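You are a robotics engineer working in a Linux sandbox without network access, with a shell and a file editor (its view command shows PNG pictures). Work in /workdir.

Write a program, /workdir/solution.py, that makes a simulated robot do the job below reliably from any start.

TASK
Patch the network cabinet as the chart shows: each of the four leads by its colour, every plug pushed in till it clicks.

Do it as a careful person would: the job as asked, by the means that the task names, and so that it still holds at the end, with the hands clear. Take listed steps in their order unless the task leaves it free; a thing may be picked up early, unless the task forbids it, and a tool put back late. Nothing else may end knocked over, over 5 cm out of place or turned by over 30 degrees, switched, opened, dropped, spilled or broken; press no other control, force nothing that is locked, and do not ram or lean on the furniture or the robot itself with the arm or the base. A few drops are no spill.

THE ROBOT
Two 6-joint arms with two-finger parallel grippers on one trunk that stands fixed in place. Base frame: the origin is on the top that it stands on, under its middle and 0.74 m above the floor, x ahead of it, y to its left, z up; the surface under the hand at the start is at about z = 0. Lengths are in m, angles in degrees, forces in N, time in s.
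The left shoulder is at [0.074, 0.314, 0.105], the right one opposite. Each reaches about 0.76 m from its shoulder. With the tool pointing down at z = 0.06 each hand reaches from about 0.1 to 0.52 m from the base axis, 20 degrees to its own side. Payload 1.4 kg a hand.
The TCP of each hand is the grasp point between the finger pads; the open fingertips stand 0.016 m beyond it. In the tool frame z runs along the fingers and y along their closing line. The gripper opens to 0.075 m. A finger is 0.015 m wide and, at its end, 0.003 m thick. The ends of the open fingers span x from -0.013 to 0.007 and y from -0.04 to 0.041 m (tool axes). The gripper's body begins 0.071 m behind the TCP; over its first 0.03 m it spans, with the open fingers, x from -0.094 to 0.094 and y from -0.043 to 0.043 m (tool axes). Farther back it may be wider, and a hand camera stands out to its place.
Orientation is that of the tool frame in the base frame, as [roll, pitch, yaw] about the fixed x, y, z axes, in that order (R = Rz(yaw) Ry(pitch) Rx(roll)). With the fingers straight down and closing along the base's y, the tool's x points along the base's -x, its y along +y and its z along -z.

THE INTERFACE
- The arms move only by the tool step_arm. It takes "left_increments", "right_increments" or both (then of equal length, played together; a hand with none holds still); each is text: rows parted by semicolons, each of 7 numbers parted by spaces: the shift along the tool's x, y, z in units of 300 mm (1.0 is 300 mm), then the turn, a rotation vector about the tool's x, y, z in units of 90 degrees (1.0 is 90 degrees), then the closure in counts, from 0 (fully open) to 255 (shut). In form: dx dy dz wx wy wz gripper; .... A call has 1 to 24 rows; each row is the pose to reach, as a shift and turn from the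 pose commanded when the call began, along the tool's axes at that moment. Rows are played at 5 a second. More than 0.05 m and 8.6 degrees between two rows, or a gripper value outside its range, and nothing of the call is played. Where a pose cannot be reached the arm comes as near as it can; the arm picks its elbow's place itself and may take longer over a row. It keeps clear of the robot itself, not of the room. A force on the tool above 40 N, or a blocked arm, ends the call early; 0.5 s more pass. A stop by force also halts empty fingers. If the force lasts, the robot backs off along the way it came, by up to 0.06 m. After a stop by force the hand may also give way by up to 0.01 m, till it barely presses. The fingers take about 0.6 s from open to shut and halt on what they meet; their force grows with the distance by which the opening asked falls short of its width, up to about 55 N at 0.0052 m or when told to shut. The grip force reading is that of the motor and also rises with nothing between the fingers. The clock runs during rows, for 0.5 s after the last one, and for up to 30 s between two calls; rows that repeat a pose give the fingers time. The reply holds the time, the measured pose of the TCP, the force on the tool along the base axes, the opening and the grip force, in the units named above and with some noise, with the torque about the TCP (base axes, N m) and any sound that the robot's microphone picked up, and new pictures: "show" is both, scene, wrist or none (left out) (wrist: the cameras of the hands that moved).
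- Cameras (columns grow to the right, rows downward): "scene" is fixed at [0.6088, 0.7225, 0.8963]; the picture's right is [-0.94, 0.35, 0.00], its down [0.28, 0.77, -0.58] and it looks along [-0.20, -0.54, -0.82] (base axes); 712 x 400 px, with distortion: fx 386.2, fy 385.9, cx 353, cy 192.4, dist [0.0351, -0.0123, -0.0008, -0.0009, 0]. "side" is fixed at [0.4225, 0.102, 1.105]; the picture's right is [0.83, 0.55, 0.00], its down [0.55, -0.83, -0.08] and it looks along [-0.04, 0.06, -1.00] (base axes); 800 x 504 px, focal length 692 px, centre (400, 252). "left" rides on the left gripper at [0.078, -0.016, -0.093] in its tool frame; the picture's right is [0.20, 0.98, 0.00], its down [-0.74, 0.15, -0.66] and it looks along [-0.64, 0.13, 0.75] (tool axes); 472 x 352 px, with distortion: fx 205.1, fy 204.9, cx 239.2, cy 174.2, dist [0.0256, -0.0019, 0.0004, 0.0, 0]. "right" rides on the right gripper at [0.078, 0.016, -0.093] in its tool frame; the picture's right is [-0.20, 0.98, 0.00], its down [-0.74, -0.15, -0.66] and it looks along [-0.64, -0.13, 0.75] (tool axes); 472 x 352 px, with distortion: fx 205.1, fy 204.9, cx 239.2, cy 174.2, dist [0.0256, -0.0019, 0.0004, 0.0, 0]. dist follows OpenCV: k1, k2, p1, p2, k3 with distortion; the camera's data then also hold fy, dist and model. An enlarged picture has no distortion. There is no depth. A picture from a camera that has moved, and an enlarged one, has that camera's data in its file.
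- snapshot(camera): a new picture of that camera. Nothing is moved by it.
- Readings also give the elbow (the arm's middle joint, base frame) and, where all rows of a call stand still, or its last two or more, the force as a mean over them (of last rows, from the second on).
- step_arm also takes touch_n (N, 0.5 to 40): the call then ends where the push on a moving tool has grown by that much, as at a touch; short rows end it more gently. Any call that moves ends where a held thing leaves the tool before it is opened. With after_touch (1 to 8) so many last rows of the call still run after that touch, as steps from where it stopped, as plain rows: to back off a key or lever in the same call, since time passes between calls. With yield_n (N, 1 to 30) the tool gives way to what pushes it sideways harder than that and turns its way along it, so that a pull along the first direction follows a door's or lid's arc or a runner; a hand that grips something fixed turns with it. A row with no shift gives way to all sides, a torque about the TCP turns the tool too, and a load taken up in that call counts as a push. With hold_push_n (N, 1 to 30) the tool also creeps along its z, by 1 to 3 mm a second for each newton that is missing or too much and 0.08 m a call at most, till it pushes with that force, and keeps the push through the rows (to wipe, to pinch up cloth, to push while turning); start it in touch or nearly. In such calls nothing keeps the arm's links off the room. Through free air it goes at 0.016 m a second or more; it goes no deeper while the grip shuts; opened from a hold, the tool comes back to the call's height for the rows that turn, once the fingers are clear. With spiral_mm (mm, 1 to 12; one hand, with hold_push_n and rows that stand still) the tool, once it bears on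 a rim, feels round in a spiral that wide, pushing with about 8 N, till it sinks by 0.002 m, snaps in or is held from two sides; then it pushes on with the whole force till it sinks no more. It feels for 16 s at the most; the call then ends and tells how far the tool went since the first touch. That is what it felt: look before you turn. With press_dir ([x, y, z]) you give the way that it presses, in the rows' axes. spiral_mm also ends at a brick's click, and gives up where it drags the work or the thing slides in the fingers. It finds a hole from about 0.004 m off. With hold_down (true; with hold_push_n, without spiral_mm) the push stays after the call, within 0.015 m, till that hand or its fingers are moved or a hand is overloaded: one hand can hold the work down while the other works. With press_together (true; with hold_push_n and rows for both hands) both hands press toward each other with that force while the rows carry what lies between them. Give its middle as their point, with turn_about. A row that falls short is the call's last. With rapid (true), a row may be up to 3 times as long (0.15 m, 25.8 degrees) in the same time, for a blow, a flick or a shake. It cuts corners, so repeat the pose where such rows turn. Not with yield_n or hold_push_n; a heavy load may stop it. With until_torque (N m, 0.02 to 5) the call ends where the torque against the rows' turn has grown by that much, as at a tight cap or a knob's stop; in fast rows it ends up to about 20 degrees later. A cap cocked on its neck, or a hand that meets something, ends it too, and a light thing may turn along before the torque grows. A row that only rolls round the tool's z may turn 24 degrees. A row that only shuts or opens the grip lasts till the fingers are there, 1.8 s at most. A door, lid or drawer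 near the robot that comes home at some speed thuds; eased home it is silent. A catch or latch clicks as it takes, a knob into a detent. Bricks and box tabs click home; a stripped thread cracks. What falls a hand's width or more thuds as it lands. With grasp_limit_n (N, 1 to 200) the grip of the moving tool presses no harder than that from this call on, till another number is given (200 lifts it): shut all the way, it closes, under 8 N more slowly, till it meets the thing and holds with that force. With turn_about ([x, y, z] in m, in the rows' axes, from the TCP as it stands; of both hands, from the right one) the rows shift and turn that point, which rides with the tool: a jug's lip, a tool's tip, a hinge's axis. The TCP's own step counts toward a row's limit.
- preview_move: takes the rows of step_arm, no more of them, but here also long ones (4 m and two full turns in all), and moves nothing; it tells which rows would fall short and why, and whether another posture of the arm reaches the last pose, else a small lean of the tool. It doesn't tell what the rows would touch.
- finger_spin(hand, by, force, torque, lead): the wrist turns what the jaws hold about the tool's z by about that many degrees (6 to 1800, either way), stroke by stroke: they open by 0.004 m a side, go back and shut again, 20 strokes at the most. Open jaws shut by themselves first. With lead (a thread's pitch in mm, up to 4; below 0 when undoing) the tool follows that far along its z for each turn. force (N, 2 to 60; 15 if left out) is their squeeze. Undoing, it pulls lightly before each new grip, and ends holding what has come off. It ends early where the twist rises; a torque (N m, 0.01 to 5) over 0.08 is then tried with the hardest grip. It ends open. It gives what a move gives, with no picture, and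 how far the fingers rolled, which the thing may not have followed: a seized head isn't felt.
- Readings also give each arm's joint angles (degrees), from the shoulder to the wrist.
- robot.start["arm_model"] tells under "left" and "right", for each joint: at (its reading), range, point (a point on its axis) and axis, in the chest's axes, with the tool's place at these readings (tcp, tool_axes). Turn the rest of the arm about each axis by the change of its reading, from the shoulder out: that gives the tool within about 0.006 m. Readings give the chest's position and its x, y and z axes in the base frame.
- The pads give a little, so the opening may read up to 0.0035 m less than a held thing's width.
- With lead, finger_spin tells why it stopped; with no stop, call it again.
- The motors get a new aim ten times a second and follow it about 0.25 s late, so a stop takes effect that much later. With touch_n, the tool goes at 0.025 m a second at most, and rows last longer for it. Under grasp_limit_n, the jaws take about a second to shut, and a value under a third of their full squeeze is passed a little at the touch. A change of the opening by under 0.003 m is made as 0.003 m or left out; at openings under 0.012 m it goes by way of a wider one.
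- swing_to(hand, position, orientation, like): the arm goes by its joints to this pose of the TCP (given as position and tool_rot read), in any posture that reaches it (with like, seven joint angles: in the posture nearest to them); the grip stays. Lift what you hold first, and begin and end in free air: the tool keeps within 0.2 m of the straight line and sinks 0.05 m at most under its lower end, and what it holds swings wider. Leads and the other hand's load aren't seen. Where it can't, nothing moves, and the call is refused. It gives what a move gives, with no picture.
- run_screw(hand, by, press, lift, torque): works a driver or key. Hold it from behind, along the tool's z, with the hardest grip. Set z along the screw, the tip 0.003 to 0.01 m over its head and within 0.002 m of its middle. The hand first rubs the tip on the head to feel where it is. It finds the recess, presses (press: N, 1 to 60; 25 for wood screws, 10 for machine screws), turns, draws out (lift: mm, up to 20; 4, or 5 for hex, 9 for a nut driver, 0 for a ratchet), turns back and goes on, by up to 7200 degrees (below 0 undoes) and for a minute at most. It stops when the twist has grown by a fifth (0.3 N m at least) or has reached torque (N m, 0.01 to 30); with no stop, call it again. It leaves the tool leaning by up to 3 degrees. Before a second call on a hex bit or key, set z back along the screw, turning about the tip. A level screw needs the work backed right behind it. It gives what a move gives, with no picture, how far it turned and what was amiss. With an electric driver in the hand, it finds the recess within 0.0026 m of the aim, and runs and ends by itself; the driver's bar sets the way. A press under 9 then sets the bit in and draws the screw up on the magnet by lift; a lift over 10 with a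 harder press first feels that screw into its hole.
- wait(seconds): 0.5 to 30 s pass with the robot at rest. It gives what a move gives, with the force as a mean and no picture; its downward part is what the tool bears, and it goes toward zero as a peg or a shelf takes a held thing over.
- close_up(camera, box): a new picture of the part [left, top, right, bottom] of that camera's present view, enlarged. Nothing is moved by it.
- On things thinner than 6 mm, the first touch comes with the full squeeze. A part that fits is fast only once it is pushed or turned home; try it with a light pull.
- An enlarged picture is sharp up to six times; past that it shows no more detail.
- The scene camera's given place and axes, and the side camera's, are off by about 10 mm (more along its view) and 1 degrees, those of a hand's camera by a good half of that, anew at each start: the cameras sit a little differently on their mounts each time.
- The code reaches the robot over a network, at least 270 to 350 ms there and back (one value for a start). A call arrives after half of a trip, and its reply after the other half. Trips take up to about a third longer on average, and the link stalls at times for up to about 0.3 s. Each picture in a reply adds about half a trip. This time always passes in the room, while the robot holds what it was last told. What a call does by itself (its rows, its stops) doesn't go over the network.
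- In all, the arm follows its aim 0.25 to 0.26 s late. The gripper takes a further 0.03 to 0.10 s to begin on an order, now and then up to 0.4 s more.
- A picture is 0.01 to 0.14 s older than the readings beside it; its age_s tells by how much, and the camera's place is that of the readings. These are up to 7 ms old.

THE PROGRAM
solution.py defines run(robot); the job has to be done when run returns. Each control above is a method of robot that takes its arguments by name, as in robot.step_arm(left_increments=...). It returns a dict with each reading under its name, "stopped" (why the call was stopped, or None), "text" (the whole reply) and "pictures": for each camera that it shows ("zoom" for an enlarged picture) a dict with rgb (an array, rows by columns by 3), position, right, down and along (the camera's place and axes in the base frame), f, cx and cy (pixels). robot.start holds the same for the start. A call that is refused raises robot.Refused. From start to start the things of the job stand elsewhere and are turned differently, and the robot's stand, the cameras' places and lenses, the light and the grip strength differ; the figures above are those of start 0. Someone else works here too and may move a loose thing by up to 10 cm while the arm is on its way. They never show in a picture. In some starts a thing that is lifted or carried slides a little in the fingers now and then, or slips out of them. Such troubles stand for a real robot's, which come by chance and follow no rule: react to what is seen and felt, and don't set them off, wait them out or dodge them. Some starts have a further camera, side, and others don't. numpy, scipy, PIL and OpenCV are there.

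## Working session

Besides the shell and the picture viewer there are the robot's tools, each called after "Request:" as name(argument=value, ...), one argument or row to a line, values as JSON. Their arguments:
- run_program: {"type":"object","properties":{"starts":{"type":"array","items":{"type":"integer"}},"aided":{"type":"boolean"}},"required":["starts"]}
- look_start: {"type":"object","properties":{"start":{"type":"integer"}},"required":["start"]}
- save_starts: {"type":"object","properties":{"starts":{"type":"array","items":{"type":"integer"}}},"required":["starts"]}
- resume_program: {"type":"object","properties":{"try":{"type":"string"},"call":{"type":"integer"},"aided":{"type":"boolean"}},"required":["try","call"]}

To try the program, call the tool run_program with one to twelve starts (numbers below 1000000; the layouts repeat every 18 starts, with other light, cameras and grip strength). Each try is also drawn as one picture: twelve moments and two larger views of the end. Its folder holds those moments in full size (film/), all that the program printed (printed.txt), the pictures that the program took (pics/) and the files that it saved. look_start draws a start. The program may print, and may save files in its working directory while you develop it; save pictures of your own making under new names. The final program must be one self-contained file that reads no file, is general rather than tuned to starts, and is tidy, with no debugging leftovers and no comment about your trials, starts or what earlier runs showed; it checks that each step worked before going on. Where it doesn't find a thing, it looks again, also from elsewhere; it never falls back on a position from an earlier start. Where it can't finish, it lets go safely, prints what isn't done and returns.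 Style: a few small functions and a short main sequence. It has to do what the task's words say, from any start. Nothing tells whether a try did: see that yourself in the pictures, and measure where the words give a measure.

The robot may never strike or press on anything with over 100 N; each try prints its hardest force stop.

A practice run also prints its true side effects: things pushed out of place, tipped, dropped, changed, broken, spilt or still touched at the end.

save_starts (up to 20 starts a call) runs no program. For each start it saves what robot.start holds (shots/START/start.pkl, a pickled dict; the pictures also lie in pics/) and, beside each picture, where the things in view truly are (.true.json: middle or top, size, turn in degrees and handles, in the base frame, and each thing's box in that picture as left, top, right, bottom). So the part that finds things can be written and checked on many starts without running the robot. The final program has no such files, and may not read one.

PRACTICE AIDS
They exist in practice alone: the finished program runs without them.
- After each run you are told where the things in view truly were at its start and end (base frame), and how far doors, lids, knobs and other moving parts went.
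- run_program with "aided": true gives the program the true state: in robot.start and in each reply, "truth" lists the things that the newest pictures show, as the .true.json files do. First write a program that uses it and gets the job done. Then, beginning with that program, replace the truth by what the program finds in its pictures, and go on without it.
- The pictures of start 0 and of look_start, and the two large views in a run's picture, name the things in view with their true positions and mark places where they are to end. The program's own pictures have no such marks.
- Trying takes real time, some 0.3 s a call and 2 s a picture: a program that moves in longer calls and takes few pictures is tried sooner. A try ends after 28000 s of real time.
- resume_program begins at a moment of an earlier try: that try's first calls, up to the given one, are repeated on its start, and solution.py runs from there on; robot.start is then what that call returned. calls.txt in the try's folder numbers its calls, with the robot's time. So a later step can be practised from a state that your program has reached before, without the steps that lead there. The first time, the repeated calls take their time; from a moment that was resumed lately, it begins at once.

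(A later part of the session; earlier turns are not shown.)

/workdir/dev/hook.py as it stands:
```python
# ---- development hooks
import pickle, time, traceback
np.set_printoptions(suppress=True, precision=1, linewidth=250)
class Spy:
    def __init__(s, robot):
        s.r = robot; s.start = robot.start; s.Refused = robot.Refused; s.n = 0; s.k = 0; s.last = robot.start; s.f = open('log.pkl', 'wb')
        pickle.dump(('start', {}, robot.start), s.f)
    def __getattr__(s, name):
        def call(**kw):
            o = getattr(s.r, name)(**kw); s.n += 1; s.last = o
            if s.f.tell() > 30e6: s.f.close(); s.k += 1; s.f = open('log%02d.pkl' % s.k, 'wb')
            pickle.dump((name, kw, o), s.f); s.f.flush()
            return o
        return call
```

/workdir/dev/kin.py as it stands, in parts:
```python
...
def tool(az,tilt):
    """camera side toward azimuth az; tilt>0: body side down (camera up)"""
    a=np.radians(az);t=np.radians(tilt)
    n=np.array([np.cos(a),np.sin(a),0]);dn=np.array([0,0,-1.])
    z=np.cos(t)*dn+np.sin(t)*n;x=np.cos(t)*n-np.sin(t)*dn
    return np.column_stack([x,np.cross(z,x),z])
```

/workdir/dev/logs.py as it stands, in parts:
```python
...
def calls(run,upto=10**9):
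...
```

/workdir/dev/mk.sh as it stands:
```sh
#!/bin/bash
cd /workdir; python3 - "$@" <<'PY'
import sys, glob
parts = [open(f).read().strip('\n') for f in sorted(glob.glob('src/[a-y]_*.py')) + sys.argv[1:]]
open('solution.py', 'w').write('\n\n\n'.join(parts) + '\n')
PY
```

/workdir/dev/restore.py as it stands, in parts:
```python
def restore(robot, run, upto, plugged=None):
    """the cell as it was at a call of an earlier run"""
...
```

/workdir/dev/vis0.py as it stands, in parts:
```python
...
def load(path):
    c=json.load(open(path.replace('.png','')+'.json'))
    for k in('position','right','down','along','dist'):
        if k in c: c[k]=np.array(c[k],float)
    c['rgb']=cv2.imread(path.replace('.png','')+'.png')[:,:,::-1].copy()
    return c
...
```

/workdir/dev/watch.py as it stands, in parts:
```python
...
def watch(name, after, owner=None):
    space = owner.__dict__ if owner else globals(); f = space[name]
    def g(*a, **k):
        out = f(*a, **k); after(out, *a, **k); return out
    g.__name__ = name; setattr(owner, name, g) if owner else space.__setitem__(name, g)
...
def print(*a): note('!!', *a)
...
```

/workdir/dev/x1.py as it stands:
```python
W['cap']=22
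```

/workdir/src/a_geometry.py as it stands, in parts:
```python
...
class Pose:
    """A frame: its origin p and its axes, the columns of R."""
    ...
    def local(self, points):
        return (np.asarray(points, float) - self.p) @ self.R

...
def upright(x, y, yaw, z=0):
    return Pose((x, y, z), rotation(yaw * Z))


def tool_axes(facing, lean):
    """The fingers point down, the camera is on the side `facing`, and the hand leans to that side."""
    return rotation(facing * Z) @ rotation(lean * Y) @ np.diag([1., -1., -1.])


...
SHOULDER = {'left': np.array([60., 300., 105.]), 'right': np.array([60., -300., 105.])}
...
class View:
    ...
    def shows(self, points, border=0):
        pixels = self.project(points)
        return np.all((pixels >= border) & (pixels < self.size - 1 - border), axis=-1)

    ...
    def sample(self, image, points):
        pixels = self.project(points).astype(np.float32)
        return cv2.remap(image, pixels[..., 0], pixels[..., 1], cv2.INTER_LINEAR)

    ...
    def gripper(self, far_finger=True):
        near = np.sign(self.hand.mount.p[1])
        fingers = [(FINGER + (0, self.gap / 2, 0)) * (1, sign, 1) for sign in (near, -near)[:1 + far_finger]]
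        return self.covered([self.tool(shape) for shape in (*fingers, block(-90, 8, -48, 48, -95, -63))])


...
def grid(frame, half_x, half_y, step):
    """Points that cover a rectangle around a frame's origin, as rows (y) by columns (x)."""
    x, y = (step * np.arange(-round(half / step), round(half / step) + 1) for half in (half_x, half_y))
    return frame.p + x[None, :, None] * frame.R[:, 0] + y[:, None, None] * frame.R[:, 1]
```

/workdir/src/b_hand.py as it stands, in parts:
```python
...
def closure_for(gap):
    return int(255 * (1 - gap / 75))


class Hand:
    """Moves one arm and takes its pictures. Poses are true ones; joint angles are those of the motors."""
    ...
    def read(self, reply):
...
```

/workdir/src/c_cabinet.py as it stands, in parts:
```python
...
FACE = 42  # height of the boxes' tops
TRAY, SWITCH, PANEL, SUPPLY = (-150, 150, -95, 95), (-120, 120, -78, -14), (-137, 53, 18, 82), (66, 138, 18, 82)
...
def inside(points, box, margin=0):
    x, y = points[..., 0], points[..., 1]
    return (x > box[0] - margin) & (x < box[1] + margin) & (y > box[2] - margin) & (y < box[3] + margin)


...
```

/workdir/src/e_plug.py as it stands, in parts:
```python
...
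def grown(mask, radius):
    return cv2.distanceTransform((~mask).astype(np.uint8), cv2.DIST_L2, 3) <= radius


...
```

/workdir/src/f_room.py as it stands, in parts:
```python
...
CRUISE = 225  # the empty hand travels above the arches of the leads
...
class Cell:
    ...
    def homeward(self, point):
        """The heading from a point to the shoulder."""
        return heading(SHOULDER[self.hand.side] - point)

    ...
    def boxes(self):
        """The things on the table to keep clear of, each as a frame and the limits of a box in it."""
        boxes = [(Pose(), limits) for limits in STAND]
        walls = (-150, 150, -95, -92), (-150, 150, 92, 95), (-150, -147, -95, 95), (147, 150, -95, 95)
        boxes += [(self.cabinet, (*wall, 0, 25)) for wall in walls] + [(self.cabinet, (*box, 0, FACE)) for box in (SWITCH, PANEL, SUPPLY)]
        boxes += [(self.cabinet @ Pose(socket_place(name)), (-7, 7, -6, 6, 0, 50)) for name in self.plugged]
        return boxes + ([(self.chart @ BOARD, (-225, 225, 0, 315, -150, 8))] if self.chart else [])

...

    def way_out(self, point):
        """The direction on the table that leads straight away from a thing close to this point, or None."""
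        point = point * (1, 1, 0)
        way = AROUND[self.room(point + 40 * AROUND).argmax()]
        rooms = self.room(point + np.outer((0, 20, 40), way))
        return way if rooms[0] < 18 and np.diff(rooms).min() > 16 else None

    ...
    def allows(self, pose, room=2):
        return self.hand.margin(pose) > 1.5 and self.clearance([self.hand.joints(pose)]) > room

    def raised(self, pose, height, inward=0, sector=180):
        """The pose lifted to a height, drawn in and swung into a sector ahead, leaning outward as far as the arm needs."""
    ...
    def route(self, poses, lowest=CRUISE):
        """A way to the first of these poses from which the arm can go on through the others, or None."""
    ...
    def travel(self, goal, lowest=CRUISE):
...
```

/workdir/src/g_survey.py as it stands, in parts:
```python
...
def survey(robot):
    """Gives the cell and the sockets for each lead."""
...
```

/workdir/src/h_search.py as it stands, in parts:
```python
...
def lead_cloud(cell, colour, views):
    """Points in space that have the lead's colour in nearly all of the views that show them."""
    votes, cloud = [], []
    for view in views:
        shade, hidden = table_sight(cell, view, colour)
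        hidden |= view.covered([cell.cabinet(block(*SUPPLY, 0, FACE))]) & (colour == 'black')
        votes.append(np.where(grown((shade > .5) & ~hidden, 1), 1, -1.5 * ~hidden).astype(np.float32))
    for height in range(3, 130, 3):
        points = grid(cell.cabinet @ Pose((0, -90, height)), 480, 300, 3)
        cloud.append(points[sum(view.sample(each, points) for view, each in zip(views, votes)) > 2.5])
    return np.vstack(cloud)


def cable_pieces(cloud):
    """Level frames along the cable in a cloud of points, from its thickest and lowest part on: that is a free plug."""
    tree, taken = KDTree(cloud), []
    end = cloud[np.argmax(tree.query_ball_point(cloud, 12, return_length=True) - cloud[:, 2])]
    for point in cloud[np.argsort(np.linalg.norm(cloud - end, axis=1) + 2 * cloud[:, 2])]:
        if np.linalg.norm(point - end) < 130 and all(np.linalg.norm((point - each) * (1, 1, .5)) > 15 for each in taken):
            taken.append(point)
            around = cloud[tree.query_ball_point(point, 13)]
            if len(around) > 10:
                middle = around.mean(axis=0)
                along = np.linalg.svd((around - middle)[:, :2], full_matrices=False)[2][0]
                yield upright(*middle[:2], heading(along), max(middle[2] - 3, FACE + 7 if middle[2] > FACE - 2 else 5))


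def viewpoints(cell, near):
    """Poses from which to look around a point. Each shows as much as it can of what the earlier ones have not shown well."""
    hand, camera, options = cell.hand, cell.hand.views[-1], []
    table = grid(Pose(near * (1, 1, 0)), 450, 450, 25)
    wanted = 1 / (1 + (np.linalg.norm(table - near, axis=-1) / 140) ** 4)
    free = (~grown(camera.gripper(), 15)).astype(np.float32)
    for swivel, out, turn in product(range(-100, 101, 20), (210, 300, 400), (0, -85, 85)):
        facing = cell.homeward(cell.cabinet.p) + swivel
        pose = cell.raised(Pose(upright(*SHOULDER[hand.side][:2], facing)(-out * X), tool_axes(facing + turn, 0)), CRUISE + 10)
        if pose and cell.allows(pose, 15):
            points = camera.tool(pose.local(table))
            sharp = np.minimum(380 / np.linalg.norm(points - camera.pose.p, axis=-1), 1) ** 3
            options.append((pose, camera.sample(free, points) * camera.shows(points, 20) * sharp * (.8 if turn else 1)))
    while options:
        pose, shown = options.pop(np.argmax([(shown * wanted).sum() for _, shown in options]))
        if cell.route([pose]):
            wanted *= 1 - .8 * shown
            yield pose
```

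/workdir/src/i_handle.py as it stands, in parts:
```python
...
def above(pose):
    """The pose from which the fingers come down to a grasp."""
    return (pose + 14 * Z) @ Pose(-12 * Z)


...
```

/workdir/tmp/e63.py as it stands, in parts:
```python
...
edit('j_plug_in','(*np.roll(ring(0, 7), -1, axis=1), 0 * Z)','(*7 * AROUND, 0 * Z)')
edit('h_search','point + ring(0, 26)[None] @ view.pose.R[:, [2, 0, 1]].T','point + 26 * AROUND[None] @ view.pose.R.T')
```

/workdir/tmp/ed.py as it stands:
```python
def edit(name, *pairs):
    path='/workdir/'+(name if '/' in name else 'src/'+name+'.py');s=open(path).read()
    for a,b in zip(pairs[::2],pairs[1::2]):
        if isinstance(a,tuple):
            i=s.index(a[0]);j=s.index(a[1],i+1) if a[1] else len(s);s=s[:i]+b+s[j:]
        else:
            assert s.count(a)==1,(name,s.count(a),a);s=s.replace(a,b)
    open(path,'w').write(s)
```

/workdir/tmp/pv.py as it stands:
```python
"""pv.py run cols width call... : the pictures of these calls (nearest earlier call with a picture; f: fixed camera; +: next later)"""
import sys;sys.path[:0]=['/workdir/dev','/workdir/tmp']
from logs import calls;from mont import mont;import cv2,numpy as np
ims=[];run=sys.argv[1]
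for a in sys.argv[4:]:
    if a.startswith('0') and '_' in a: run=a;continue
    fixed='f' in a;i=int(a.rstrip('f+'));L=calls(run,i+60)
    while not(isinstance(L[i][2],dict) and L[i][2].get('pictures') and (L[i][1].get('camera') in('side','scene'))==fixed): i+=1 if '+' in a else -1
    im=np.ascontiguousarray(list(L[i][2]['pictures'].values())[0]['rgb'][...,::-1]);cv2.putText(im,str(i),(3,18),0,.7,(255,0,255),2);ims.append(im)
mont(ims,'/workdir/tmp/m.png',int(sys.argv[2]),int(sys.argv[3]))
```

```bash
cd /workdir && cat src/b_hand.py
```

```text
# ------------------------------------------------------------------ a hand

PINCH = np.array([-2, 0, 11])  # where the fingers hold a plug that they took from a surface
PADS = np.array([-5, 0, 8])  # the point that it turns about
FINGERTIPS = np.array([(0, -8, 10), (0, 8, 10)])
STIFFNESS = 5  # N at most for each mm by which the hand is held back from its aim
HARDEST = 31  # N, the hardest push


def closure_for(gap):
    return int(255 * (1 - gap / 75))


class Hand:
    """Moves one arm and takes its pictures. Poses are true ones; joint angles are those of the motors."""

    def __init__(self, robot, side):
        self.robot, self.side = robot, side
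        self.base, self.offsets = Pose(), np.zeros(6)
        self.closure, self.clicked, self.load = 0, False, FINGERTIPS
        self.sag, self.adrift = 0 * Z, False  # how far the hand hangs below its aim; whether a stop has made the aim unsure
        self.read(robot.start)
        self.aim = self.reading
        self.whole = robot.start['pictures'][side]
        self.mount = self.given_mount = self.reading.inverse() @ camera_pose(self.whole)
        self.views = [View(self, self.whole)]

    def call(self, control, **arguments):
        try:
            return getattr(self.robot, control)(**arguments)
        except self.robot.Refused as refusal:
            raise Trouble('the robot refuses: %s' % refusal)

    def read(self, reply):
        roll, pitch, yaw = reply[self.side + '_tool_rot']
        axes = rotation(yaw * Z) @ rotation(pitch * Y) @ rotation(roll * X)
        self.reading = Pose(1000 * np.array(reply[self.side + '_position']), axes)
        self.gap, self.squeeze = 1000 * reply[self.side + '_finger_gap'], reply[self.side + '_grip_force']
        self.force = np.array(reply[self.side + '_contact_force'])
        self.clicked |= bool(re.search('snap|click', str(reply.get('heard'))))
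        return reply

    def tool_at(self, q):
        return self.base @ forward(self.side, q + self.offsets)[0]

    def joints(self, pose):
        return joints_for(self.side, self.base.inverse() @ pose) - self.offsets

    @property
    def q(self):
        """The joint angles that the arm is meant to have."""
        return joints_for(self.side, self.aim + -self.sag)

    @property
    def target(self):
        return self.tool_at(self.q)

    @property
    def pose(self):
        return self.tool_at(joints_for(self.side, self.reading))

    def margin(self, pose):
        """How far the joints are from their limits at this pose; below 0 it is out of reach."""
        q = self.joints(pose)
        return min((q - LOWEST - BENT).min(), (HIGHEST - q).min())

    def aim_for(self, q):
        q = joints_for(self.side, forward(self.side, q)[0] + self.sag)
        return forward(self.side, np.clip(q, LOWEST + .5, HIGHEST - .5))[0]

    def rows(self, path):
        """A list of joint angles as the argument of a move."""
        steps = [self.aim.inverse() @ self.aim_for(q) for q in path]
        rows = [' '.join('%.5f' % value for value in (*step.p / 300, *turn_of(step.R) / 90)) + ' %d' % self.closure for step in steps]
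        return {self.side + '_increments': ';'.join(rows)}

    def follow(self, path, **options):
        """Plays a list of joint angles, one a row, and tells whether the move has run to its end."""
        for first in range(0, len(path), 24):
            part = [self.q] + path[first:first + 24]
            reply = self.read(self.call('step_arm', **self.rows(part[1:]), **options))
            short = re.search(r'as far as the arm can: row (\d+)', reply['text'])
            if reply['stopped'] or short:
                self.aim, self.adrift = self.reading, True
                if short:
                    self.swing(part[int(short[1]) - 1])
                    raise Trouble('the arm would meet the robot itself')
                return False
            self.aim = self.aim_for(part[-1])
        return True

    def swing(self, q):
        """Goes to joint angles close by, if it can, with a move that does not build on the last aim."""
        aim = self.aim_for(q)
        angles = heading(aim.R[2, [2, 1]]), -np.degrees(np.arcsin(aim.R[2, 0])), heading(aim.R[:, 0])
        with suppress(Trouble):
            reply = self.read(self.call('swing_to', hand=self.side, position=(aim.p / 1000).tolist(),
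                                        orientation=np.array(angles).tolist(), like=np.insert(q, 2, 0).tolist()))
            self.aim, self.adrift = (self.reading, True) if reply['stopped'] else (aim, False)

    def steady(self):
        """Makes the aim sure again."""
        self.swing(self.joints(self.pose + 5 * Z))

    def reach_along(self, path):
        """How many of a list of joint angles the arm could go through without meeting the robot itself."""
        count = len(path) // 24 + 1
        for first in range(count):
            short = re.search(r'short: row (\d+)', self.call('preview_move', **self.rows(path[first::count]))['text'])
            if short:
                return first + count * (int(short[1]) - 1)
        return len(path)

    def reaches(self, pose):
        return self.reach_along([self.joints(pose)]) > 0

    def trace(self, poses, **options):
        return self.follow([self.joints(pose) for pose in poses], **options)

    def line(self, goal, step=25, **options):
        return self.trace(straight(self.target, goal, step), **options)

    def settle(self, goal, within=.8, tries=4):
        """Makes up for the soft joints until the tool is at the goal."""
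        for _ in range(tries):
            pose, target = self.pose, self.target
            if np.linalg.norm(goal(PINCH) - pose(PINCH)) < within and pose.apart(goal)[1] < 1.5:
                return
            if pose.apart(target)[0] > 16:
                raise Trouble('the hand is held up by something')
            self.line(Pose(target.p + goal.p - pose.p, goal.R @ pose.R.T @ target.R))

    def push(self, force, way):
        """Lowers the aim in steps, by `way` at most, until the hand presses so much harder or something clicks."""
        force, self.clicked = min(force + self.force[2], HARDEST), False
        while way > 0 and not self.reaches(self.target + -(way + 3) * Z):
            way -= 3
        while way > 0 and self.force[2] < force and not self.clicked:
            step = min((force + 6 - self.force[2]) / STIFFNESS, way)
            way = way - step if self.line(self.target + -step * Z) else 0

    def ease(self):
        """Stops pressing."""
        self.line(self.pose, 8)

    def grip(self, gap, force=200):
        self.closure = closure_for(gap)
        return self.follow([self.q] * 2, grasp_limit_n=force)

    def look(self, at=None, zoom=1):
        """The camera's whole picture, or the part around a point enlarged."""
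        if at is None:
            self.views.append(View(self, self.call('snapshot', camera=self.side)['pictures'][self.side]))
            return self.views[-1]
        size = np.array(self.whole['rgb'].shape[1::-1])
        local = (self.pose @ self.mount).local(at)
        middle = np.array([self.whole['cx'], self.whole['cy']]) + self.whole['f'] * local[:2] / local[2]
        corner = np.clip(middle - size / zoom / 2, 0, size - size / zoom)
        box = [float(value) for value in (*corner, *corner + size / zoom)]
        return View(self, self.call('close_up', camera=self.side, box=box)['pictures']['zoom'])


def straight(start, goal, step, turn=7):
    """Poses along a straight line, at most `step` and `turn` apart."""
    length, angle = start.apart(goal)
    count = int(max(length / step, angle / turn)) + 1
    return [start.toward(goal, (i + 1) / count) for i in range(count)]


def by_joints(side, start, goal, step=35, turn=7.5):
    """Joint angles evenly from start to goal, so close that the tool's poses are at most `step` and `turn` apart."""
    poses = [forward(side, q)[0] for q in np.linspace(start, goal, 9)]
    length, angle = 8 * np.max([a.apart(b) for a, b in zip(poses, poses[1:])], axis=0)
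    return list(np.linspace(start, goal, int(max(length / step, angle / turn)) + 2)[1:])
```

```bash
cd /workdir && sed -n 140,260p src/a_geometry.py; grep -n "def inside" -A6 src/*.py; grep -n "def grid" -A6 src/*.py; cat dev/watch.py | tail -12; cat dev/logs.py
```

```text
    def __init__(self, hand, picture):
        self.f = picture['f']
        self.centre = np.array([picture['cx'], picture['cy']]) - .5
        self.rgb = np.ascontiguousarray(picture['rgb'])
        if picture.get('dist') is not None:
            lens = np.array([[self.f, 0, self.centre[0]], [0, picture['fy'], self.centre[1]], [0, 0, 1]])
            plain = np.array([[self.f, 0, self.centre[0]], [0, self.f, self.centre[1]], [0, 0, 1]])
            maps = cv2.initUndistortRectifyMap(lens, np.asarray(picture['dist'], float), None, plain,
                                               self.rgb.shape[1::-1], cv2.CV_32FC1)
            self.rgb = cv2.remap(self.rgb, *maps, cv2.INTER_CUBIC, borderMode=cv2.BORDER_REPLICATE)
        self.size = np.array(self.rgb.shape[1::-1])
        self.q = joints_for(hand.side, camera_pose(picture) @ hand.given_mount.inverse())
        self.hand, self.gap, self.play = hand, hand.gap, np.zeros(6)
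        self.place()

    def place(self):
        self.tool = self.hand.tool_at(self.q + self.play)
        self.pose = self.tool @ self.hand.mount

    def project(self, points, pose=None):
        local = (pose or self.pose).local(points)
        return self.centre + self.f * local[..., :2] / np.maximum(local[..., 2:], 1)

    def shows(self, points, border=0):
        pixels = self.project(points)
        return np.all((pixels >= border) & (pixels < self.size - 1 - border), axis=-1)

    def at_height(self, pixel, height):
        """The point at a height that is seen at a pixel."""
        ray = self.pose.R @ unit(np.append(np.asarray(pixel) - self.centre, self.f))
        return self.pose.p + ray * (height - self.pose.p[2]) / min(ray[2], -.01)

    def sample(self, image, points):
        pixels = self.project(points).astype(np.float32)
        return cv2.remap(image, pixels[..., 0], pixels[..., 1], cv2.INTER_LINEAR)

    def covered(self, shapes):
        """The mask of convex shapes, each given by its corners."""
        mask = np.zeros(self.rgb.shape[:2], np.uint8)
        for corners in shapes:
            depth = self.pose.local(corners)[:, 2:] - 10
            front = depth[:, 0] > 0
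            if front.any():
                part = depth[front, None] / (depth[front, None] - depth[~front])
                cuts = corners[front, None] + part * (corners[~front] - corners[front, None])
                outline = cv2.convexHull(self.project(np.vstack([corners[front], *cuts])).astype(np.int32))
                cv2.fillConvexPoly(mask, outline, 1)
        return mask > 0

    def gripper(self, far_finger=True):
        near = np.sign(self.hand.mount.p[1])
        fingers = [(FINGER + (0, self.gap / 2, 0)) * (1, sign, 1) for sign in (near, -near)[:1 + far_finger]]
        return self.covered([self.tool(shape) for shape in (*fingers, block(-90, 8, -48, 48, -95, -63))])


def block(x0, x1, y0, y1, z0, z1):
    return np.array([(x, y, z) for x in (x0, x1) for y in (y0, y1) for z in (z0, z1)], float)


FINGER = np.vstack([block(-4, 4, -.5, 3.5, 16, 17), block(-95, 8, -1, 22, -65, -51)])


def grid(frame, half_x, half_y, step):
    """Points that cover a rectangle around a frame's origin, as rows (y) by columns (x)."""
    x, y = (step * np.arange(-round(half / step), round(half / step) + 1) for half in (half_x, half_y))
    return frame.p + x[None, :, None] * frame.R[:, 0] + y[:, None, None] * frame.R[:, 1]


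src/c_cabinet.py:27:def inside(points, box, margin=0):
src/c_cabinet.py-28-    x, y = points[..., 0], points[..., 1]
src/c_cabinet.py-29-    return (x > box[0] - margin) & (x < box[1] + margin) & (y > box[2] - margin) & (y < box[3] + margin)
src/c_cabinet.py-30-
src/c_cabinet.py-31-
src/c_cabinet.py-32-def guess_cabinet(view):
src/c_cabinet.py-33-    """Where the pattern of the three boxes fits the picture best, as (score, the cabinet's frame)."""
src/a_geometry.py:202:def grid(frame, half_x, half_y, step):
src/a_geometry.py-203-    """Points that cover a rectangle around a frame's origin, as rows (y) by columns (x)."""
src/a_geometry.py-204-    x, y = (step * np.arange(-round(half / step), round(half / step) + 1) for half in (half_x, half_y))
src/a_geometry.py-205-    return frame.p + x[None, :, None] * frame.R[:, 0] + y[:, None, None] * frame.R[:, 1]
src/a_geometry.py-206-
src/a_geometry.py-207-
_connect = connect
def connect(cell, colour, name):
    note(colour, name); W['n'] = W.get('n', 0) + 1; assert W['n'] < W.get('cap', 15)
    _connect(cell, colour, name)
watch('inspect', lambda o, cell: note('inspect', len(cell.plugged), *(['MOVED', W['cab'].local(cell.cabinet.p)] if cell.cabinet is not W['cab'] else [])))
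watch('choose_plug', lambda o, cell, *a: fixed_shot(cell.cabinet.p, 1.4))
def print(*a): note('!!', *a)
_run = run
def run(robot):
    W['spy'] = Spy(robot)
    try: _run(W['spy'])
    except Exception: note('CRASH', ''.join(traceback.format_exc().splitlines(True)[-7:])[-700:])
import pickle,glob
def calls(run,upto=10**9):
    out=[]
    for name in sorted(glob.glob(f'/workdir/runs/{run}/log*.pkl')):
        with open(name,'rb') as f:
            while len(out)<=upto:
                try: out.append(pickle.load(f))
                except (EOFError,pickle.UnpicklingError): break
    return out
```

```bash
cd /workdir/tmp && python3 - <<'E'
from ed import edit
edit('f_room','''    def way_out(self, point):''','''    def sees(self, eye, points):
        """Which of these points are not hidden from an eye by the things on the table."""
        clear = np.ones(len(points), bool)
        for frame, limits in self.boxes():
            start = frame.local(eye)
            parts = (np.array([[limits[::2]], [limits[1::2]]]) - start) / (frame.local(points) - start + 1e-9)
            clear &= parts.min(axis=0).max(axis=1, initial=0) > parts.max(axis=0).min(axis=1, initial=1)
        return clear

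    def way_out(self, point):''')
edit('h_search',
('    for height in range(3, 130, 3):','def cable_pieces'),'''    for height in range(3, 130, 3):
        points = grid(cell.cabinet @ Pose((0, -90, height)), 480, 300, 3)
        cast = np.array([view.sample(each, points) for view, each in zip(views, votes)])
        likely = np.maximum(cast, 0).sum(axis=0) > 2.5
        seen = [cell.sees(view.pose.p, points[likely]) for view in views]
        cloud.append(points[likely][(cast[:, likely] * seen).sum(axis=0) > 2.5])
    return np.vstack(cloud)


''',
('def viewpoints(cell, near):',None),'''def lying_places(cell, near):
    """Points where a plug may lie: spread over the table and the cabinet, and close along the tray's walls."""
    spread = cell.cabinet.local(grid(Pose(near), 450, 450, 25)).reshape(-1, 3)
    spread[:, 2] = 6 + FACE * inside(spread, TRAY)
    corners = np.array([(-154, -99, 6), (154, -99, 6), (154, 99, 6), (-154, 99, 6)])
    return cell.cabinet(np.vstack([spread, *np.linspace(corners, np.roll(corners, 1, axis=0), 20)]))


def viewpoints(cell, near):
    """Poses from which to look around a point, other ones each time. Each shows what it can of what the earlier ones have not."""
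    hand, camera, options = cell.hand, cell.hand.views[-1], []
    places = lying_places(cell, near)
    wanted = 1 / (1 + (np.linalg.norm(places - near, axis=-1) / 140) ** 4)
    free = (~grown(camera.gripper(), 15)).astype(np.float32)
    for swivel, out, turn in product(range(-100 + 7 * len(hand.views) % 20, 101, 20), (210, 300, 400), (0, -85, 85)):
        facing = cell.homeward(cell.cabinet.p) + swivel
        pose = cell.raised(Pose(upright(*SHOULDER[hand.side][:2], facing)(-out * X), tool_axes(facing + turn, 0)), CRUISE + 10)
        if pose and cell.allows(pose, 15):
            points = camera.tool(pose.local(places))
            sharp = np.minimum(380 / np.linalg.norm(points - camera.pose.p, axis=-1), 1) ** 3
            shown = camera.sample(free, points).ravel() * camera.shows(points, 20) * cell.sees(pose(hand.mount.p), places)
            options.append((pose, shown * sharp * (.8 if turn else 1)))
    while options:
        pose, shown = options.pop(np.argmax([shown @ wanted for _, shown in options]))
        if cell.route([pose]):
            wanted *= 1 - .8 * shown
            yield pose
''')
E
cd /workdir; cat > dev/x11.py <<'E'
def _run(robot): survey(robot)
E
dev/mk.sh dev/hook.py dev/watch.py dev/x11.py; python3 tmp/lint.py
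```

```text
undefined set() unused {'time'}
```

Request:
run_program(
  starts=[147],
  aided=true,
)

```text
start 147: the program ran to its end; ended at 56 s after 49 calls; force stops 0; side effects: none; picture: runs/066_start147/film.png
truly, at the start (base frame, m): yellow lead middle [0.514, 0.333, 0.014]; yellow plug middle [0.475, 0.434, 0.006], turned -149.0 degrees; yellow plug middle [0.437, 0.412, 0.006], turned -149.0 degrees; green lead middle [0.59, 0.28, 0.003]; green plug middle [0.573, 0.389, 0.006], turned -160.0 degrees; green plug middle [0.532, 0.374, 0.006], turned -160.0 degrees; red lead middle [0.245, -0.013, 0.003]; red plug middle [0.165, 0.062, 0.006], turned -122.0 degrees; red plug middle [0.142, 0.025, 0.006], turned -122.0 degrees; black lead middle [0.234, -0.196, 0.003]; black plug middle [0.207, -0.091, 0.006], turned -154.0 degrees; black plug middle [0.167, -0.11, 0.006], turned -154.0 degrees; network cabinet middle [0.4, 0.191, 0.021], turned -135.0 degrees; patch chart middle [0.699, 0.007, 0.133], turned -141.0 degrees
truly, at the end (base frame, m): yellow lead middle [0.514, 0.333, 0.014]; yellow plug middle [0.475, 0.434, 0.006], turned -149.0 degrees; yellow plug middle [0.437, 0.412, 0.006], turned -149.0 degrees; green lead middle [0.59, 0.28, 0.003]; green plug middle [0.573, 0.389, 0.006], turned -160.0 degrees; green plug middle [0.532, 0.374, 0.006], turned -160.0 degrees; red lead middle [0.245, -0.013, 0.003]; red plug middle [0.165, 0.062, 0.006], turned -122.0 degrees; red plug middle [0.142, 0.025, 0.006], turned -122.0 degrees; black lead middle [0.234, -0.196, 0.003]; black plug middle [0.207, -0.091, 0.006], turned -154.0 degrees; black plug middle [0.167, -0.11, 0.006], turned -154.0 degrees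; network cabinet middle [0.4, 0.191, 0.021], turned -135.0 degrees; patch chart middle [0.699, 0.007, 0.133], turned -141.0 degrees
```

```bash
cd /workdir; cat > dev/res2.sh <<'E'
#!/bin/bash
# res2.sh surveyrun "{'BEDROOM':'green'}" [extra python]: resumes a clean run with the calibration of another run of that start
cd /workdir; cat > dev/x0.py <<EOT
def survey(robot):
    now = robot.start; cell, plan = restore(robot, '$1', 0, $2); cell.hand.read(now); cell.hand.aim = cell.hand.reading; cell.hand.closure = closure_for(cell.hand.gap)
    return cell, plan
$3
EOT
dev/mk.sh dev/hook.py dev/watch.py dev/restore.py dev/x0.py
E
chmod +x dev/res2.sh; dev/res2.sh 066_start147 "{'BEDROOM':'green','1':'green','WALL PAD':'red','2':'red','LINE IN':'yellow'}" "W['cap']=5; ORDER=('green','red','yellow')"
```

```text
(no output)
```

Request:
resume_program(
  try="065_start147",
  call=573,
  aided=true,
)

```text
start 147: the program ran to its end; ended at 1088 s after 391 calls; force stops 0; side effects: none; picture: runs/067_start147/film.png
truly, at the start (base frame, m): yellow lead middle [0.514, 0.333, 0.014]; yellow plug middle [0.475, 0.434, 0.006], turned -149.0 degrees; yellow plug middle [0.437, 0.412, 0.006], turned -149.0 degrees; green lead middle [0.59, 0.28, 0.003]; green plug middle [0.573, 0.389, 0.006], turned -160.0 degrees; green plug middle [0.532, 0.374, 0.006], turned -160.0 degrees; red lead middle [0.245, -0.013, 0.003]; red plug middle [0.165, 0.062, 0.006], turned -122.0 degrees; red plug middle [0.142, 0.025, 0.006], turned -122.0 degrees; black lead middle [0.234, -0.196, 0.003]; black plug middle [0.207, -0.091, 0.006], turned -154.0 degrees; black plug middle [0.167, -0.11, 0.006], turned -154.0 degrees; network cabinet middle [0.4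, 0.191, 0.021], turned -135.0 degrees; patch chart middle [0.699, 0.007, 0.133], turned -141.0 degrees
truly, at the end (base frame, m): yellow lead middle [0.53, 0.266, 0.081]; yellow plug middle [0.436, 0.283, 0.055], turned -135.0 degrees; yellow plug middle [0.511, 0.239, 0.055], turned -134.0 degrees; green lead middle [0.465, 0.213, 0.075]; green plug middle [0.446, 0.173, 0.055], turned -133.0 degrees; green plug middle [0.396, 0.244, 0.055], turned 45.0 degrees; red lead middle [0.371, 0.124, 0.134]; red plug middle [0.414, 0.141, 0.055], turned -135.0 degrees; red plug middle [0.357, 0.204, 0.055], turned -135.0 degrees; black lead middle [0.234, -0.196, 0.003]; black plug middle [0.207, -0.091, 0.006], turned -154.0 degrees; black plug middle [0.167, -0.11, 0.006], turned -154.0 degrees; network cabinet middle [0.4, 0.191, 0.021], turned -135.0 degrees
```

```bash
cd /workdir; cat runs/067_start147/notes.txt
```

```text
0 survey left 
0 yellow UPLINK
22  grasp [-159  -45    5] az -2 cost 63 0 20 0 0 0 | true (array([-158,  -48,    6]), 90, -2)
74 !! connect: the plug is gone or cannot be reached
86 inspect 5
86 yellow UPLINK
103  grasp [-160  -46    7] az -3 cost 63 0 20 0 0 0 | true (array([-160,  -47,    6]), 90, -3)
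170   SHIFTED
170 !! connect: no free plug lay so that it could be taken
179 inspect 5
179 yellow UPLINK
217  grasp [-163  -45    8] az -4 cost 73 0 20 10 0 0 | true (array([-163,  -45,    6]), 90, -3)
275  grasp [-163  -44    6] az -3 cost 107 0 14 17 20 20 | true (array([-163,  -45,    6]), 90, -3)
302  laid [-200. -120.    0.]
315  grasp [-193  -72    5] az -6 cost 0 | true (array([-192,  -75,    6]), 90, -6)
332   held [ 5.1 -0.3  8.3] 92  | -0+90 err [-0.  1.  0.]
333   pivot -80 0 50 8
343   held [-5.1 -0.4 15. ] 28  | 8+22 err [ 1.  0. -1.]
356   mouth [-2.6 -0.5 -2. ] lean 28
365   dab [-0.9  1.4 -1.3]
384   press [ -1.   0. -12.] SNAP
391 inspect 6
391 !! All four leads are patched.
```

```bash
cd /workdir; cat tmp/q1.py | head -30; python3 tmp/q1.py 067_start147 20 50 | cut -c1-220
```

```text
import sys;sys.path[:0]=['/workdir/dev','/workdir/tmp']
from logs import calls
import re
run,a,b=sys.argv[1],int(sys.argv[2]),int(sys.argv[3])
L=calls(run,b+1)
for i in range(a,min(b,len(L))):
    n,kw,o=L[i]
    t=o['text'] if isinstance(o,dict) else str(o)
    if n=='preview_move': print(i,n,re.sub(r'\s+',' ',t)[:170])
    elif n in('step_arm','swing_to'): print(i,n,o.get('left_joint angles'),o.get('right_joint angles'),o['stopped'])
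    else: print(i,n,kw.get('camera'))
20 snapshot left
21 close_up left
22 preview_move every row is in reach
23 preview_move every row is in reach
24 step_arm [-8.2, 27.7, 0.0, 85.3, 55.5, 73.1, -51.6] [-59.4, -25.2, 0.0, 88.6, 85.5, 90.1, -0.1] None
25 step_arm [-7.8, 28.5, 0.0, 86.7, 53.0, 73.1, -51.5] [-59.4, -25.2, 0.0, 88.6, 85.5, 90.1, -0.1] None
26 step_arm [-7.7, 28.6, 0.0, 86.7, 52.8, 73.1, -51.1] [-59.4, -25.2, 0.0, 88.6, 85.5, 90.1, -0.1] None
27 preview_move every row is in reach
28 step_arm [-7.5, 28.9, 0.0, 87.2, 52.0, 73.1, -51.0] [-59.4, -25.2, 0.0, 88.6, 85.5, 90.1, -0.1] None
29 step_arm [-7.5, 28.9, 0.0, 87.8, 51.4, 73.1, -51.0] [-59.4, -25.2, 0.0, 88.6, 85.5, 90.1, -0.1] None
30 step_arm [-7.6, 29.1, 0.0, 88.3, 50.7, 73.1, -51.1] [-59.4, -25.2, 0.0, 88.6, 85.5, 90.1, -0.1] None
31 step_arm [-7.6, 29.5, 0.0, 88.6, 50.1, 73.1, -51.1] [-59.4, -25.2, 0.0, 88.6, 85.5, 90.1, -0.1] None
32 step_arm [-7.6, 29.4, 0.0, 88.9, 49.7, 73.1, -51.0] [-59.4, -25.2, 0.0, 88.6, 85.5, 90.1, -0.1] None
33 step_arm [-7.6, 29.3, 0.0, 89.2, 49.4, 73.1, -51.0] [-59.4, -25.2, 0.0, 88.6, 85.5, 90.1, -0.1] None
34 step_arm [-7.6, 29.2, 0.0, 89.4, 49.3, 73.1, -51.0] [-59.4, -25.2, 0.0, 88.6, 85.5, 90.1, -0.1] None
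35 step_arm [-11.8, 36.2, 0.0, 79.5, 53.9, 72.1, -54.8] [-59.4, -25.2, 0.0, 88.6, 85.5, 90.1, -0.1] None
36 step_arm [-11.8, 36.1, 0.0, 79.5, 53.9, 72.1, -54.7] [-59.4, -25.2, 0.0, 88.6, 85.5, 90.1, -0.1] None
37 step_arm [-13.2, 33.9, 0.0, 76.2, 59.8, 72.2, -56.3] [-59.4, -25.2, 0.0, 88.6, 85.5, 90.1, -0.1] None
38 preview_move every row is in reach
39 preview_move every row is in reach
40 step_arm [-10.5, 17.6, 0.0, 60.4, 82.2, 91.4, -76.2] [-59.4, -25.2, 0.0, 88.6, 85.5, 90.1, -0.1] None
41 snapshot left
42 close_up left
43 preview_move every row is in reach
44 close_up side
45 preview_move every row is in reach
46 preview_move every row is in reach
47 step_arm [-10.3, 36.9, 0.0, 68.7, 71.5, 67.1, -53.5] [-59.4, -25.2, 0.0, 88.6, 85.5, 90.1, -0.1] None
48 snapshot left
49 close_up left
```

```bash
cd /workdir; cat > tmp/q2.py <<'E'
"""q2.py run calrun a b: fingertip in the cabinet's frame, force, at each move"""
import sys,pickle,types;sys.path[:0]=['/workdir/dev','/workdir/tmp']
from logs import calls
import glob
G={};exec(''.join(open(f).read() for f in sorted(glob.glob('/workdir/src/[a-y]_*.py'))),G);globals().update(G)
np.set_printoptions(suppress=True,precision=1,linewidth=200)
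run,cal,a,b=sys.argv[1],sys.argv[2],int(sys.argv[3]),int(sys.argv[4])
L=calls(run,b+1);side=pickle.load(open(f'/workdir/runs/{cal}/cell.pkl','rb'))[0]
h=Hand(types.SimpleNamespace(start=calls(cal,0)[0][2]),side)
h.offsets,mp,mR,cp,cR,bp,bR=pickle.load(open(f'/workdir/runs/{cal}/cal.pkl','rb'));h.base=Pose(bp,bR);C=Pose(cp,cR)
for i in range(a,min(b,len(L))):
    n,kw,o=L[i]
    if n in('step_arm','swing_to'):
        h.read(o);print(i,'tip',C.local(h.pose((0,0,16))),'axis',(h.pose.R[:,2]@C.R*10),'F',h.force@C.R,'gap %.1f'%h.gap)
E
python3 tmp/q2.py 067_start147 066_start147 22 38; python3 tmp/q2.py 067_start147 066_start147 103 120;  python3 tmp/q2.py 067_start147 066_start147 217 236; python3 tmp/pv.py 067_start147 4 400 20 21 42 44f 102 216 274 240+
```

```text
24 tip [-159.   -50.1   36.5] axis [ 0.2  3.4 -9.4] F [ 1.5 -0.7  1.4] gap 0.0
25 tip [-159.3  -46.1   25.5] axis [ 0.1  3.4 -9.4] F [-0.9 -0.4  1.5] gap 0.0
26 tip [-159.2  -44.7   24.6] axis [ 0.1  3.4 -9.4] F [ 1.3 -0.9  1.3] gap 0.0
28 tip [-158.9  -43.5   21.2] axis [ 0.1  3.4 -9.4] F [ 0.3 -1.3  1.5] gap 0.0
29 tip [-158.3  -44.1   18.1] axis [ 0.1  3.4 -9.4] F [-0.9 -0.5  1. ] gap 0.0
30 tip [-158.8  -44.4   15. ] axis [ 0.1  3.4 -9.4] F [0.5 0.1 1.6] gap 0.0
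31 tip [-159.4  -43.8   11.2] axis [ 0.1  3.4 -9.4] F [ 1.2 -0.9  0.5] gap 0.0
32 tip [-159.   -43.8   10.3] axis [ 0.1  3.4 -9.4] F [-2.5  1.1  9.1] gap 0.0
33 tip [-159.1  -44.     9.9] axis [ 0.1  3.5 -9.4] F [-1.5  1.  11.2] gap 0.0
34 tip [-158.8  -44.1    9.6] axis [ 0.1  3.5 -9.4] F [-2.8  0.7 13.2] gap 0.0
35 tip [-197.7  -53.5    4.1] axis [ 0.2  3.4 -9.4] F [ 4.7 -4.2 -0.7] gap 0.0
36 tip [-197.6  -53.4    4.4] axis [ 0.2  3.4 -9.4] F [ 0.1 -0.1  0.1] gap 28.1
37 tip [-199.8  -65.6   34.5] axis [ 0.1  3.4 -9.4] F [-0.3  1.4 -1.5] gap 28.1
105 tip [-159.8  -51.1   37.4] axis [ 0.3  3.4 -9.4] F [-4.4  2.4  0.6] gap 0.0
106 tip [-159.8  -47.7   28.6] axis [ 0.3  3.4 -9.4] F [ 1.3 -2.1  1. ] gap 0.0
107 tip [-161.1  -46.8   26.5] axis [ 0.2  3.4 -9.4] F [ 2.  -0.3  1.4] gap 0.0
109 tip [-160.5  -45.8   23.2] axis [ 0.2  3.4 -9.4] F [-2.   0.2  0.3] gap 0.0
110 tip [-160.9  -45.9   20. ] axis [ 0.1  3.4 -9.4] F [-0.6  0.4  1.6] gap 0.0
111 tip [-161.4  -45.7   15.9] axis [ 0.2  3.4 -9.4] F [-2.   0.8  2.3] gap 0.0
112 tip [-160.8  -45.8   13.1] axis [ 0.2  3.4 -9.4] F [-0.9 -0.5  1.8] gap 0.0
113 tip [-160.6  -45.6   10.6] axis [ 0.1  3.4 -9.4] F [-1.4  1.7  3.5] gap 0.0
114 tip [-160.3  -45.6   10.1] axis [ 0.2  3.4 -9.4] F [-1.8  0.1  7.7] gap 0.0
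115 tip [-160.3  -45.8    9.4] axis [ 0.2  3.4 -9.4] F [-0.1 -0.1 12.9] gap 0.0
116 tip [-200.4  -54.4    3.4] axis [ 0.2  3.4 -9.4] F [ 3.8 -2.2 -0.1] gap 0.0
117 tip [-200.2  -54.1    3.7] axis [ 0.2  3.4 -9.4] F [-0.1 -0.4  0.3] gap 28.1
118 tip [-202.4  -66.2   33.6] axis [ 0.1  3.4 -9.4] F [ 0.3 -0.3 -2.1] gap 28.1
219 tip [-163.2  -49.5   39.2] axis [ 1.9  3.2 -9.3] F [-1.8  1.4  1.2] gap 20.0
220 tip [-162.7  -45.1   30.4] axis [ 1.8  3.3 -9.3] F [-0.2  0.2  1.6] gap 20.0
221 tip [-162.2  -45.2   28.7] axis [ 1.9  3.3 -9.3] F [-0.4  0.1  2.4] gap 20.0
223 tip [-161.6  -45.4   24.4] axis [ 1.9  3.3 -9.3] F [-0.8  0.6  1.6] gap 20.0
224 tip [-161.9  -45.4   22.5] axis [ 1.9  3.3 -9.3] F [-5.2  2.6  7.6] gap 20.0
225 tip [-161.9  -45.5   22. ] axis [ 1.9  3.3 -9.2] F [-3.9  1.2 10.1] gap 20.0
226 tip [-161.8  -45.2   21.5] axis [ 1.9  3.3 -9.2] F [-4.5  0.2 14. ] gap 20.0
227 tip [-201.9  -52.6   15.5] axis [ 1.9  3.4 -9.2] F [ 5.  -2.5 -0.8] gap 20.0
228 tip [-201.8  -52.1   15.8] axis [ 1.9  3.4 -9.2] F [ 0.4  0.4 -0.3] gap 28.1
229 tip [-209.3  -65.    48.1] axis [ 1.9  3.4 -9.2] F [ 6.9 -3.5 -2.6] gap 28.1
232 tip [-49.1 -94.2 220.3] axis [-2.3  2.5 -9.4] F [-2.2  2.2  2.5] gap 28.1
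```

View /workdir/tmp/m.png

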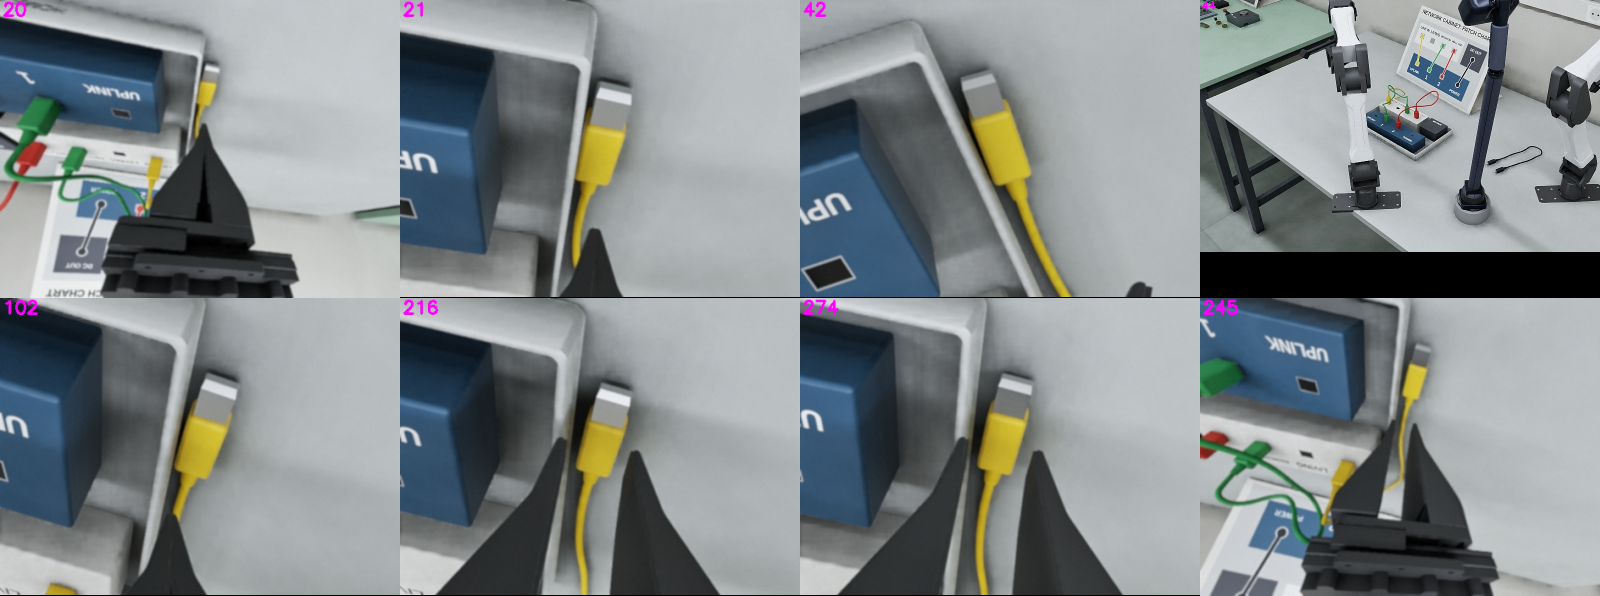

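```bash
cd /workdir; grep -E -A2 "grasp .* cost [0-9]+ -?[0-9]+ -?[0-9]+ -?[0-9]+ 0 0 " runs/*/notes.txt | cut -c1-150 | grep -v "^runs/067" | head -60
```

```text
runs/057_start50/notes.txt:14  grasp [-159  -50    8] az -6 cost 43 0 0 0 0 0 | true (array([-161,  -52,    7]), 90, 10)
runs/057_start50/notes.txt:62  grasp [-162  -47    8] az -7 cost 63 0 20 0 0 0 | true (array([-163,  -50,    7]), 90, 20)
runs/057_start50/notes.txt-106  grasp [-163  -45    8] az -8 cost 93 0 0 17 20 20 | true (array([-165,  -50,    7]), 90, 14)
runs/057_start50/notes.txt-131  laid [-200. -120.    0.]
runs/057_start50/notes.txt:159  grasp [-165  -33    7] az -8 cost 53 0 0 10 0 0 | true (array([-166,  -37,    7]), 90, -8)
runs/057_start50/notes.txt-176 !! connect: the plug keeps lying awkwardly
runs/057_start50/notes.txt-185 inspect 5
--
runs/060_start50/notes.txt:26  grasp [-159  -49    8] az -6 cost 53 0 0 10 0 0 | true (array([-161,  -52,    7]), 90, 10)
runs/060_start50/notes.txt:72  grasp [-161  -47    8] az -8 cost 63 0 20 0 0 0 | true (array([-165,  -51,    7]), 90, 20)
runs/060_start50/notes.txt-114  grasp [-188  -42    8] az -20 cost 11 -28 0 0 -6 28 | true (array([-190,  -45,    7]), 90, 3)
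runs/060_start50/notes.txt-130   held [3.6 0.1 9.6] 91 R | 0+90 err [ 4.  3. -2.]
--
runs/061_start55/notes.txt:382  grasp [167  47  15] az 32 cost 43 180 0 0 0 0 | true (array([166,  43,  13]), 75, 47)
runs/061_start55/notes.txt-429  grasp [170  47  15] az 35 cost 44 194 0 0 8 28 | true (array([169,  43,  13]), 75, 48)
runs/061_start55/notes.txt-455  laid [220.  60.   0.]
--
runs/061_start63/notes.txt:404  grasp [165 -16   8] az -16 cost 43 0 0 0 0 0 | true (array([164, -17,   9]), 90, -16)
runs/061_start63/notes.txt-447  grasp [200 -11   8] az -4 cost 11 28 0 0 -6 28 | true (array([199, -12,   9]), 90, -4)
runs/061_start63/notes.txt-474   held [ 9.3 -0.1 10.6] 94 R | -0+94 err [-1.  1. -1.]
--
runs/061_start65/notes.txt:172  grasp [-168   37   11] az -34 cost 53 0 0 -10 0 0 | true (array([-170,   35,   14]), 70, -40)
runs/061_start65/notes.txt-217  grasp [-198   50   11] az -47 cost 11 28 0 0 -6 28 | true (array([-197,   50,   12]), 75, -58)
runs/061_start65/notes.txt-232   held [8.1 0.1 8.3] 81  | -0+74 err [-2. -3. -0.]
--
runs/062_start73/notes.txt:327  grasp [166  44  12] az 32 cost 43 0 0 0 0 0 | true (array([166,  40,  13]), 75, 46)
runs/062_start73/notes.txt-372  grasp [177  45  10] az 48 cost 26 0 14 -8 -6 21 | true (array([177,  41,   7]), 87, 48)
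runs/062_start73/notes.txt-391   held [7.2 0.5 7.5] 104  | 14+88 err [ 2. -0.  1.]
--
runs/062_start74/notes.txt:142  grasp [-167   51   14] az -36 cost 43 180 0 0 0 0 | true (array([-168,   47,   13]), 74, -55)
runs/062_start74/notes.txt-176  grasp [-175   52    7] az -38 cost 39 180 0 0 8 28 | true (array([-173,   47,   10]), 79, -100)
runs/062_start74/notes.txt-202  laid [-220.   -0.    0.]
--
runs/062_start74/notes.txt:363  grasp [167  30  17] az 23 cost 43 0 0 0 0 0 | true (array([165,  31,  14]), 70, 41)
runs/062_start74/notes.txt:398  grasp [165  35  14] az 35 cost 53 180 -20 0 0 0 | true (array([166,  33,  11]), 74, 40)
runs/062_start74/notes.txt-450  grasp [172  36   6] az 40 cost 39 180 0 0 8 28 | true (array([169,  37,   7]), 90, 40)
runs/062_start74/notes.txt-567  laid [240. -60.   0.]
--
runs/062_start76/notes.txt:274  grasp [154 104  11] az 56 cost 43 0 0 0 0 0 | true (array([154, 102,  11]), 78, 61)
runs/062_start76/notes.txt-304  grasp [178 139   5] az 80 cost 0 | true (array([180, 137,   7]), 90, 95)
runs/062_start76/notes.txt-319   held [ 3.4 -0.1  8.3] 90 R | -0+90 err [-1.  2. -1.]
--
runs/062_start85/notes.txt:359  grasp [164  29  16] az 28 cost 43 0 0 0 0 0 | true (array([165,  26,  16]), 64, 39)
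runs/062_start85/notes.txt-396  grasp [170  34   9] az 24 cost 49 194 -10 0 8 28 | true (array([172,  32,   7]), 85, 24)
runs/062_start85/notes.txt-491  laid [260.  30.   0.]
--
runs/063_start103/notes.txt:290  grasp [165  24  17] az 27 cost 43 0 0 0 0 0 | true (array([165,  23,  16]), 65, 45)
runs/063_start103/notes.txt-324  grasp [170  31   7] az 23 cost 36 -14 0 -17 -6 21 | true (array([173,  28,   7]), 84, 24)
runs/063_start103/notes.txt-338   held [10.9 -0.2  7.9] 92  | 0+92 err [-0. -0.  1.]
--
runs/063_start121/notes.txt:302  grasp [166  24  15] az 28 cost 43 0 0 0 0 0 | true (array([165,  22,  16]), 65, 39)
runs/063_start121/notes.txt-340  grasp [172  28   8] az 23 cost 44 194 0 0 8 28 | true (array([171,  27,   8]), 82, 23)
runs/063_start121/notes.txt-409  laid [280.  30.   0.]
--
runs/063_start81/notes.txt:157  grasp [-164   23   15] az -22 cost 53 0 0 -10 0 0 | true (array([-165,   21,   14]), 70, -37)
runs/063_start81/notes.txt:205  grasp [-166   26   14] az -29 cost 53 180 -20 0 0 0 | true (array([-165,   23,   12]), 73, -34)
runs/063_start81/notes.txt-254  grasp [-168   28    6] az -31 cost 51 180 0 0 20 20 | true (array([-166,   26,    7]), 89, -32)
runs/063_start81/notes.txt-380  laid [-240.  -90.    0.]
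--
runs/063_start81/notes.txt:609  grasp [164 -46   5] az -14 cost 43 0 0 0 0 0 | true (array([163, -49,   9]), 90, -15)
```

```bash
cd /workdir/tmp && python3 - <<'E'
from ed import edit
edit('i_handle','''        cell.failed.append(pose)
        cell.travel(above(pose), 0)
        lower_to''','''        cell.failed.append(pose)
        hand.closure = closure_for(0)
        cell.travel(above(pose), 0)
        lower_to''')
E
cd /workdir; dev/mk.sh dev/hook.py dev/watch.py dev/x1.py; python3 tmp/lint.py; df -h /workdir | tail -1
```

```text
undefined set() unused {'time'}
/dev/vda        252G   12G   70G  15% /
```

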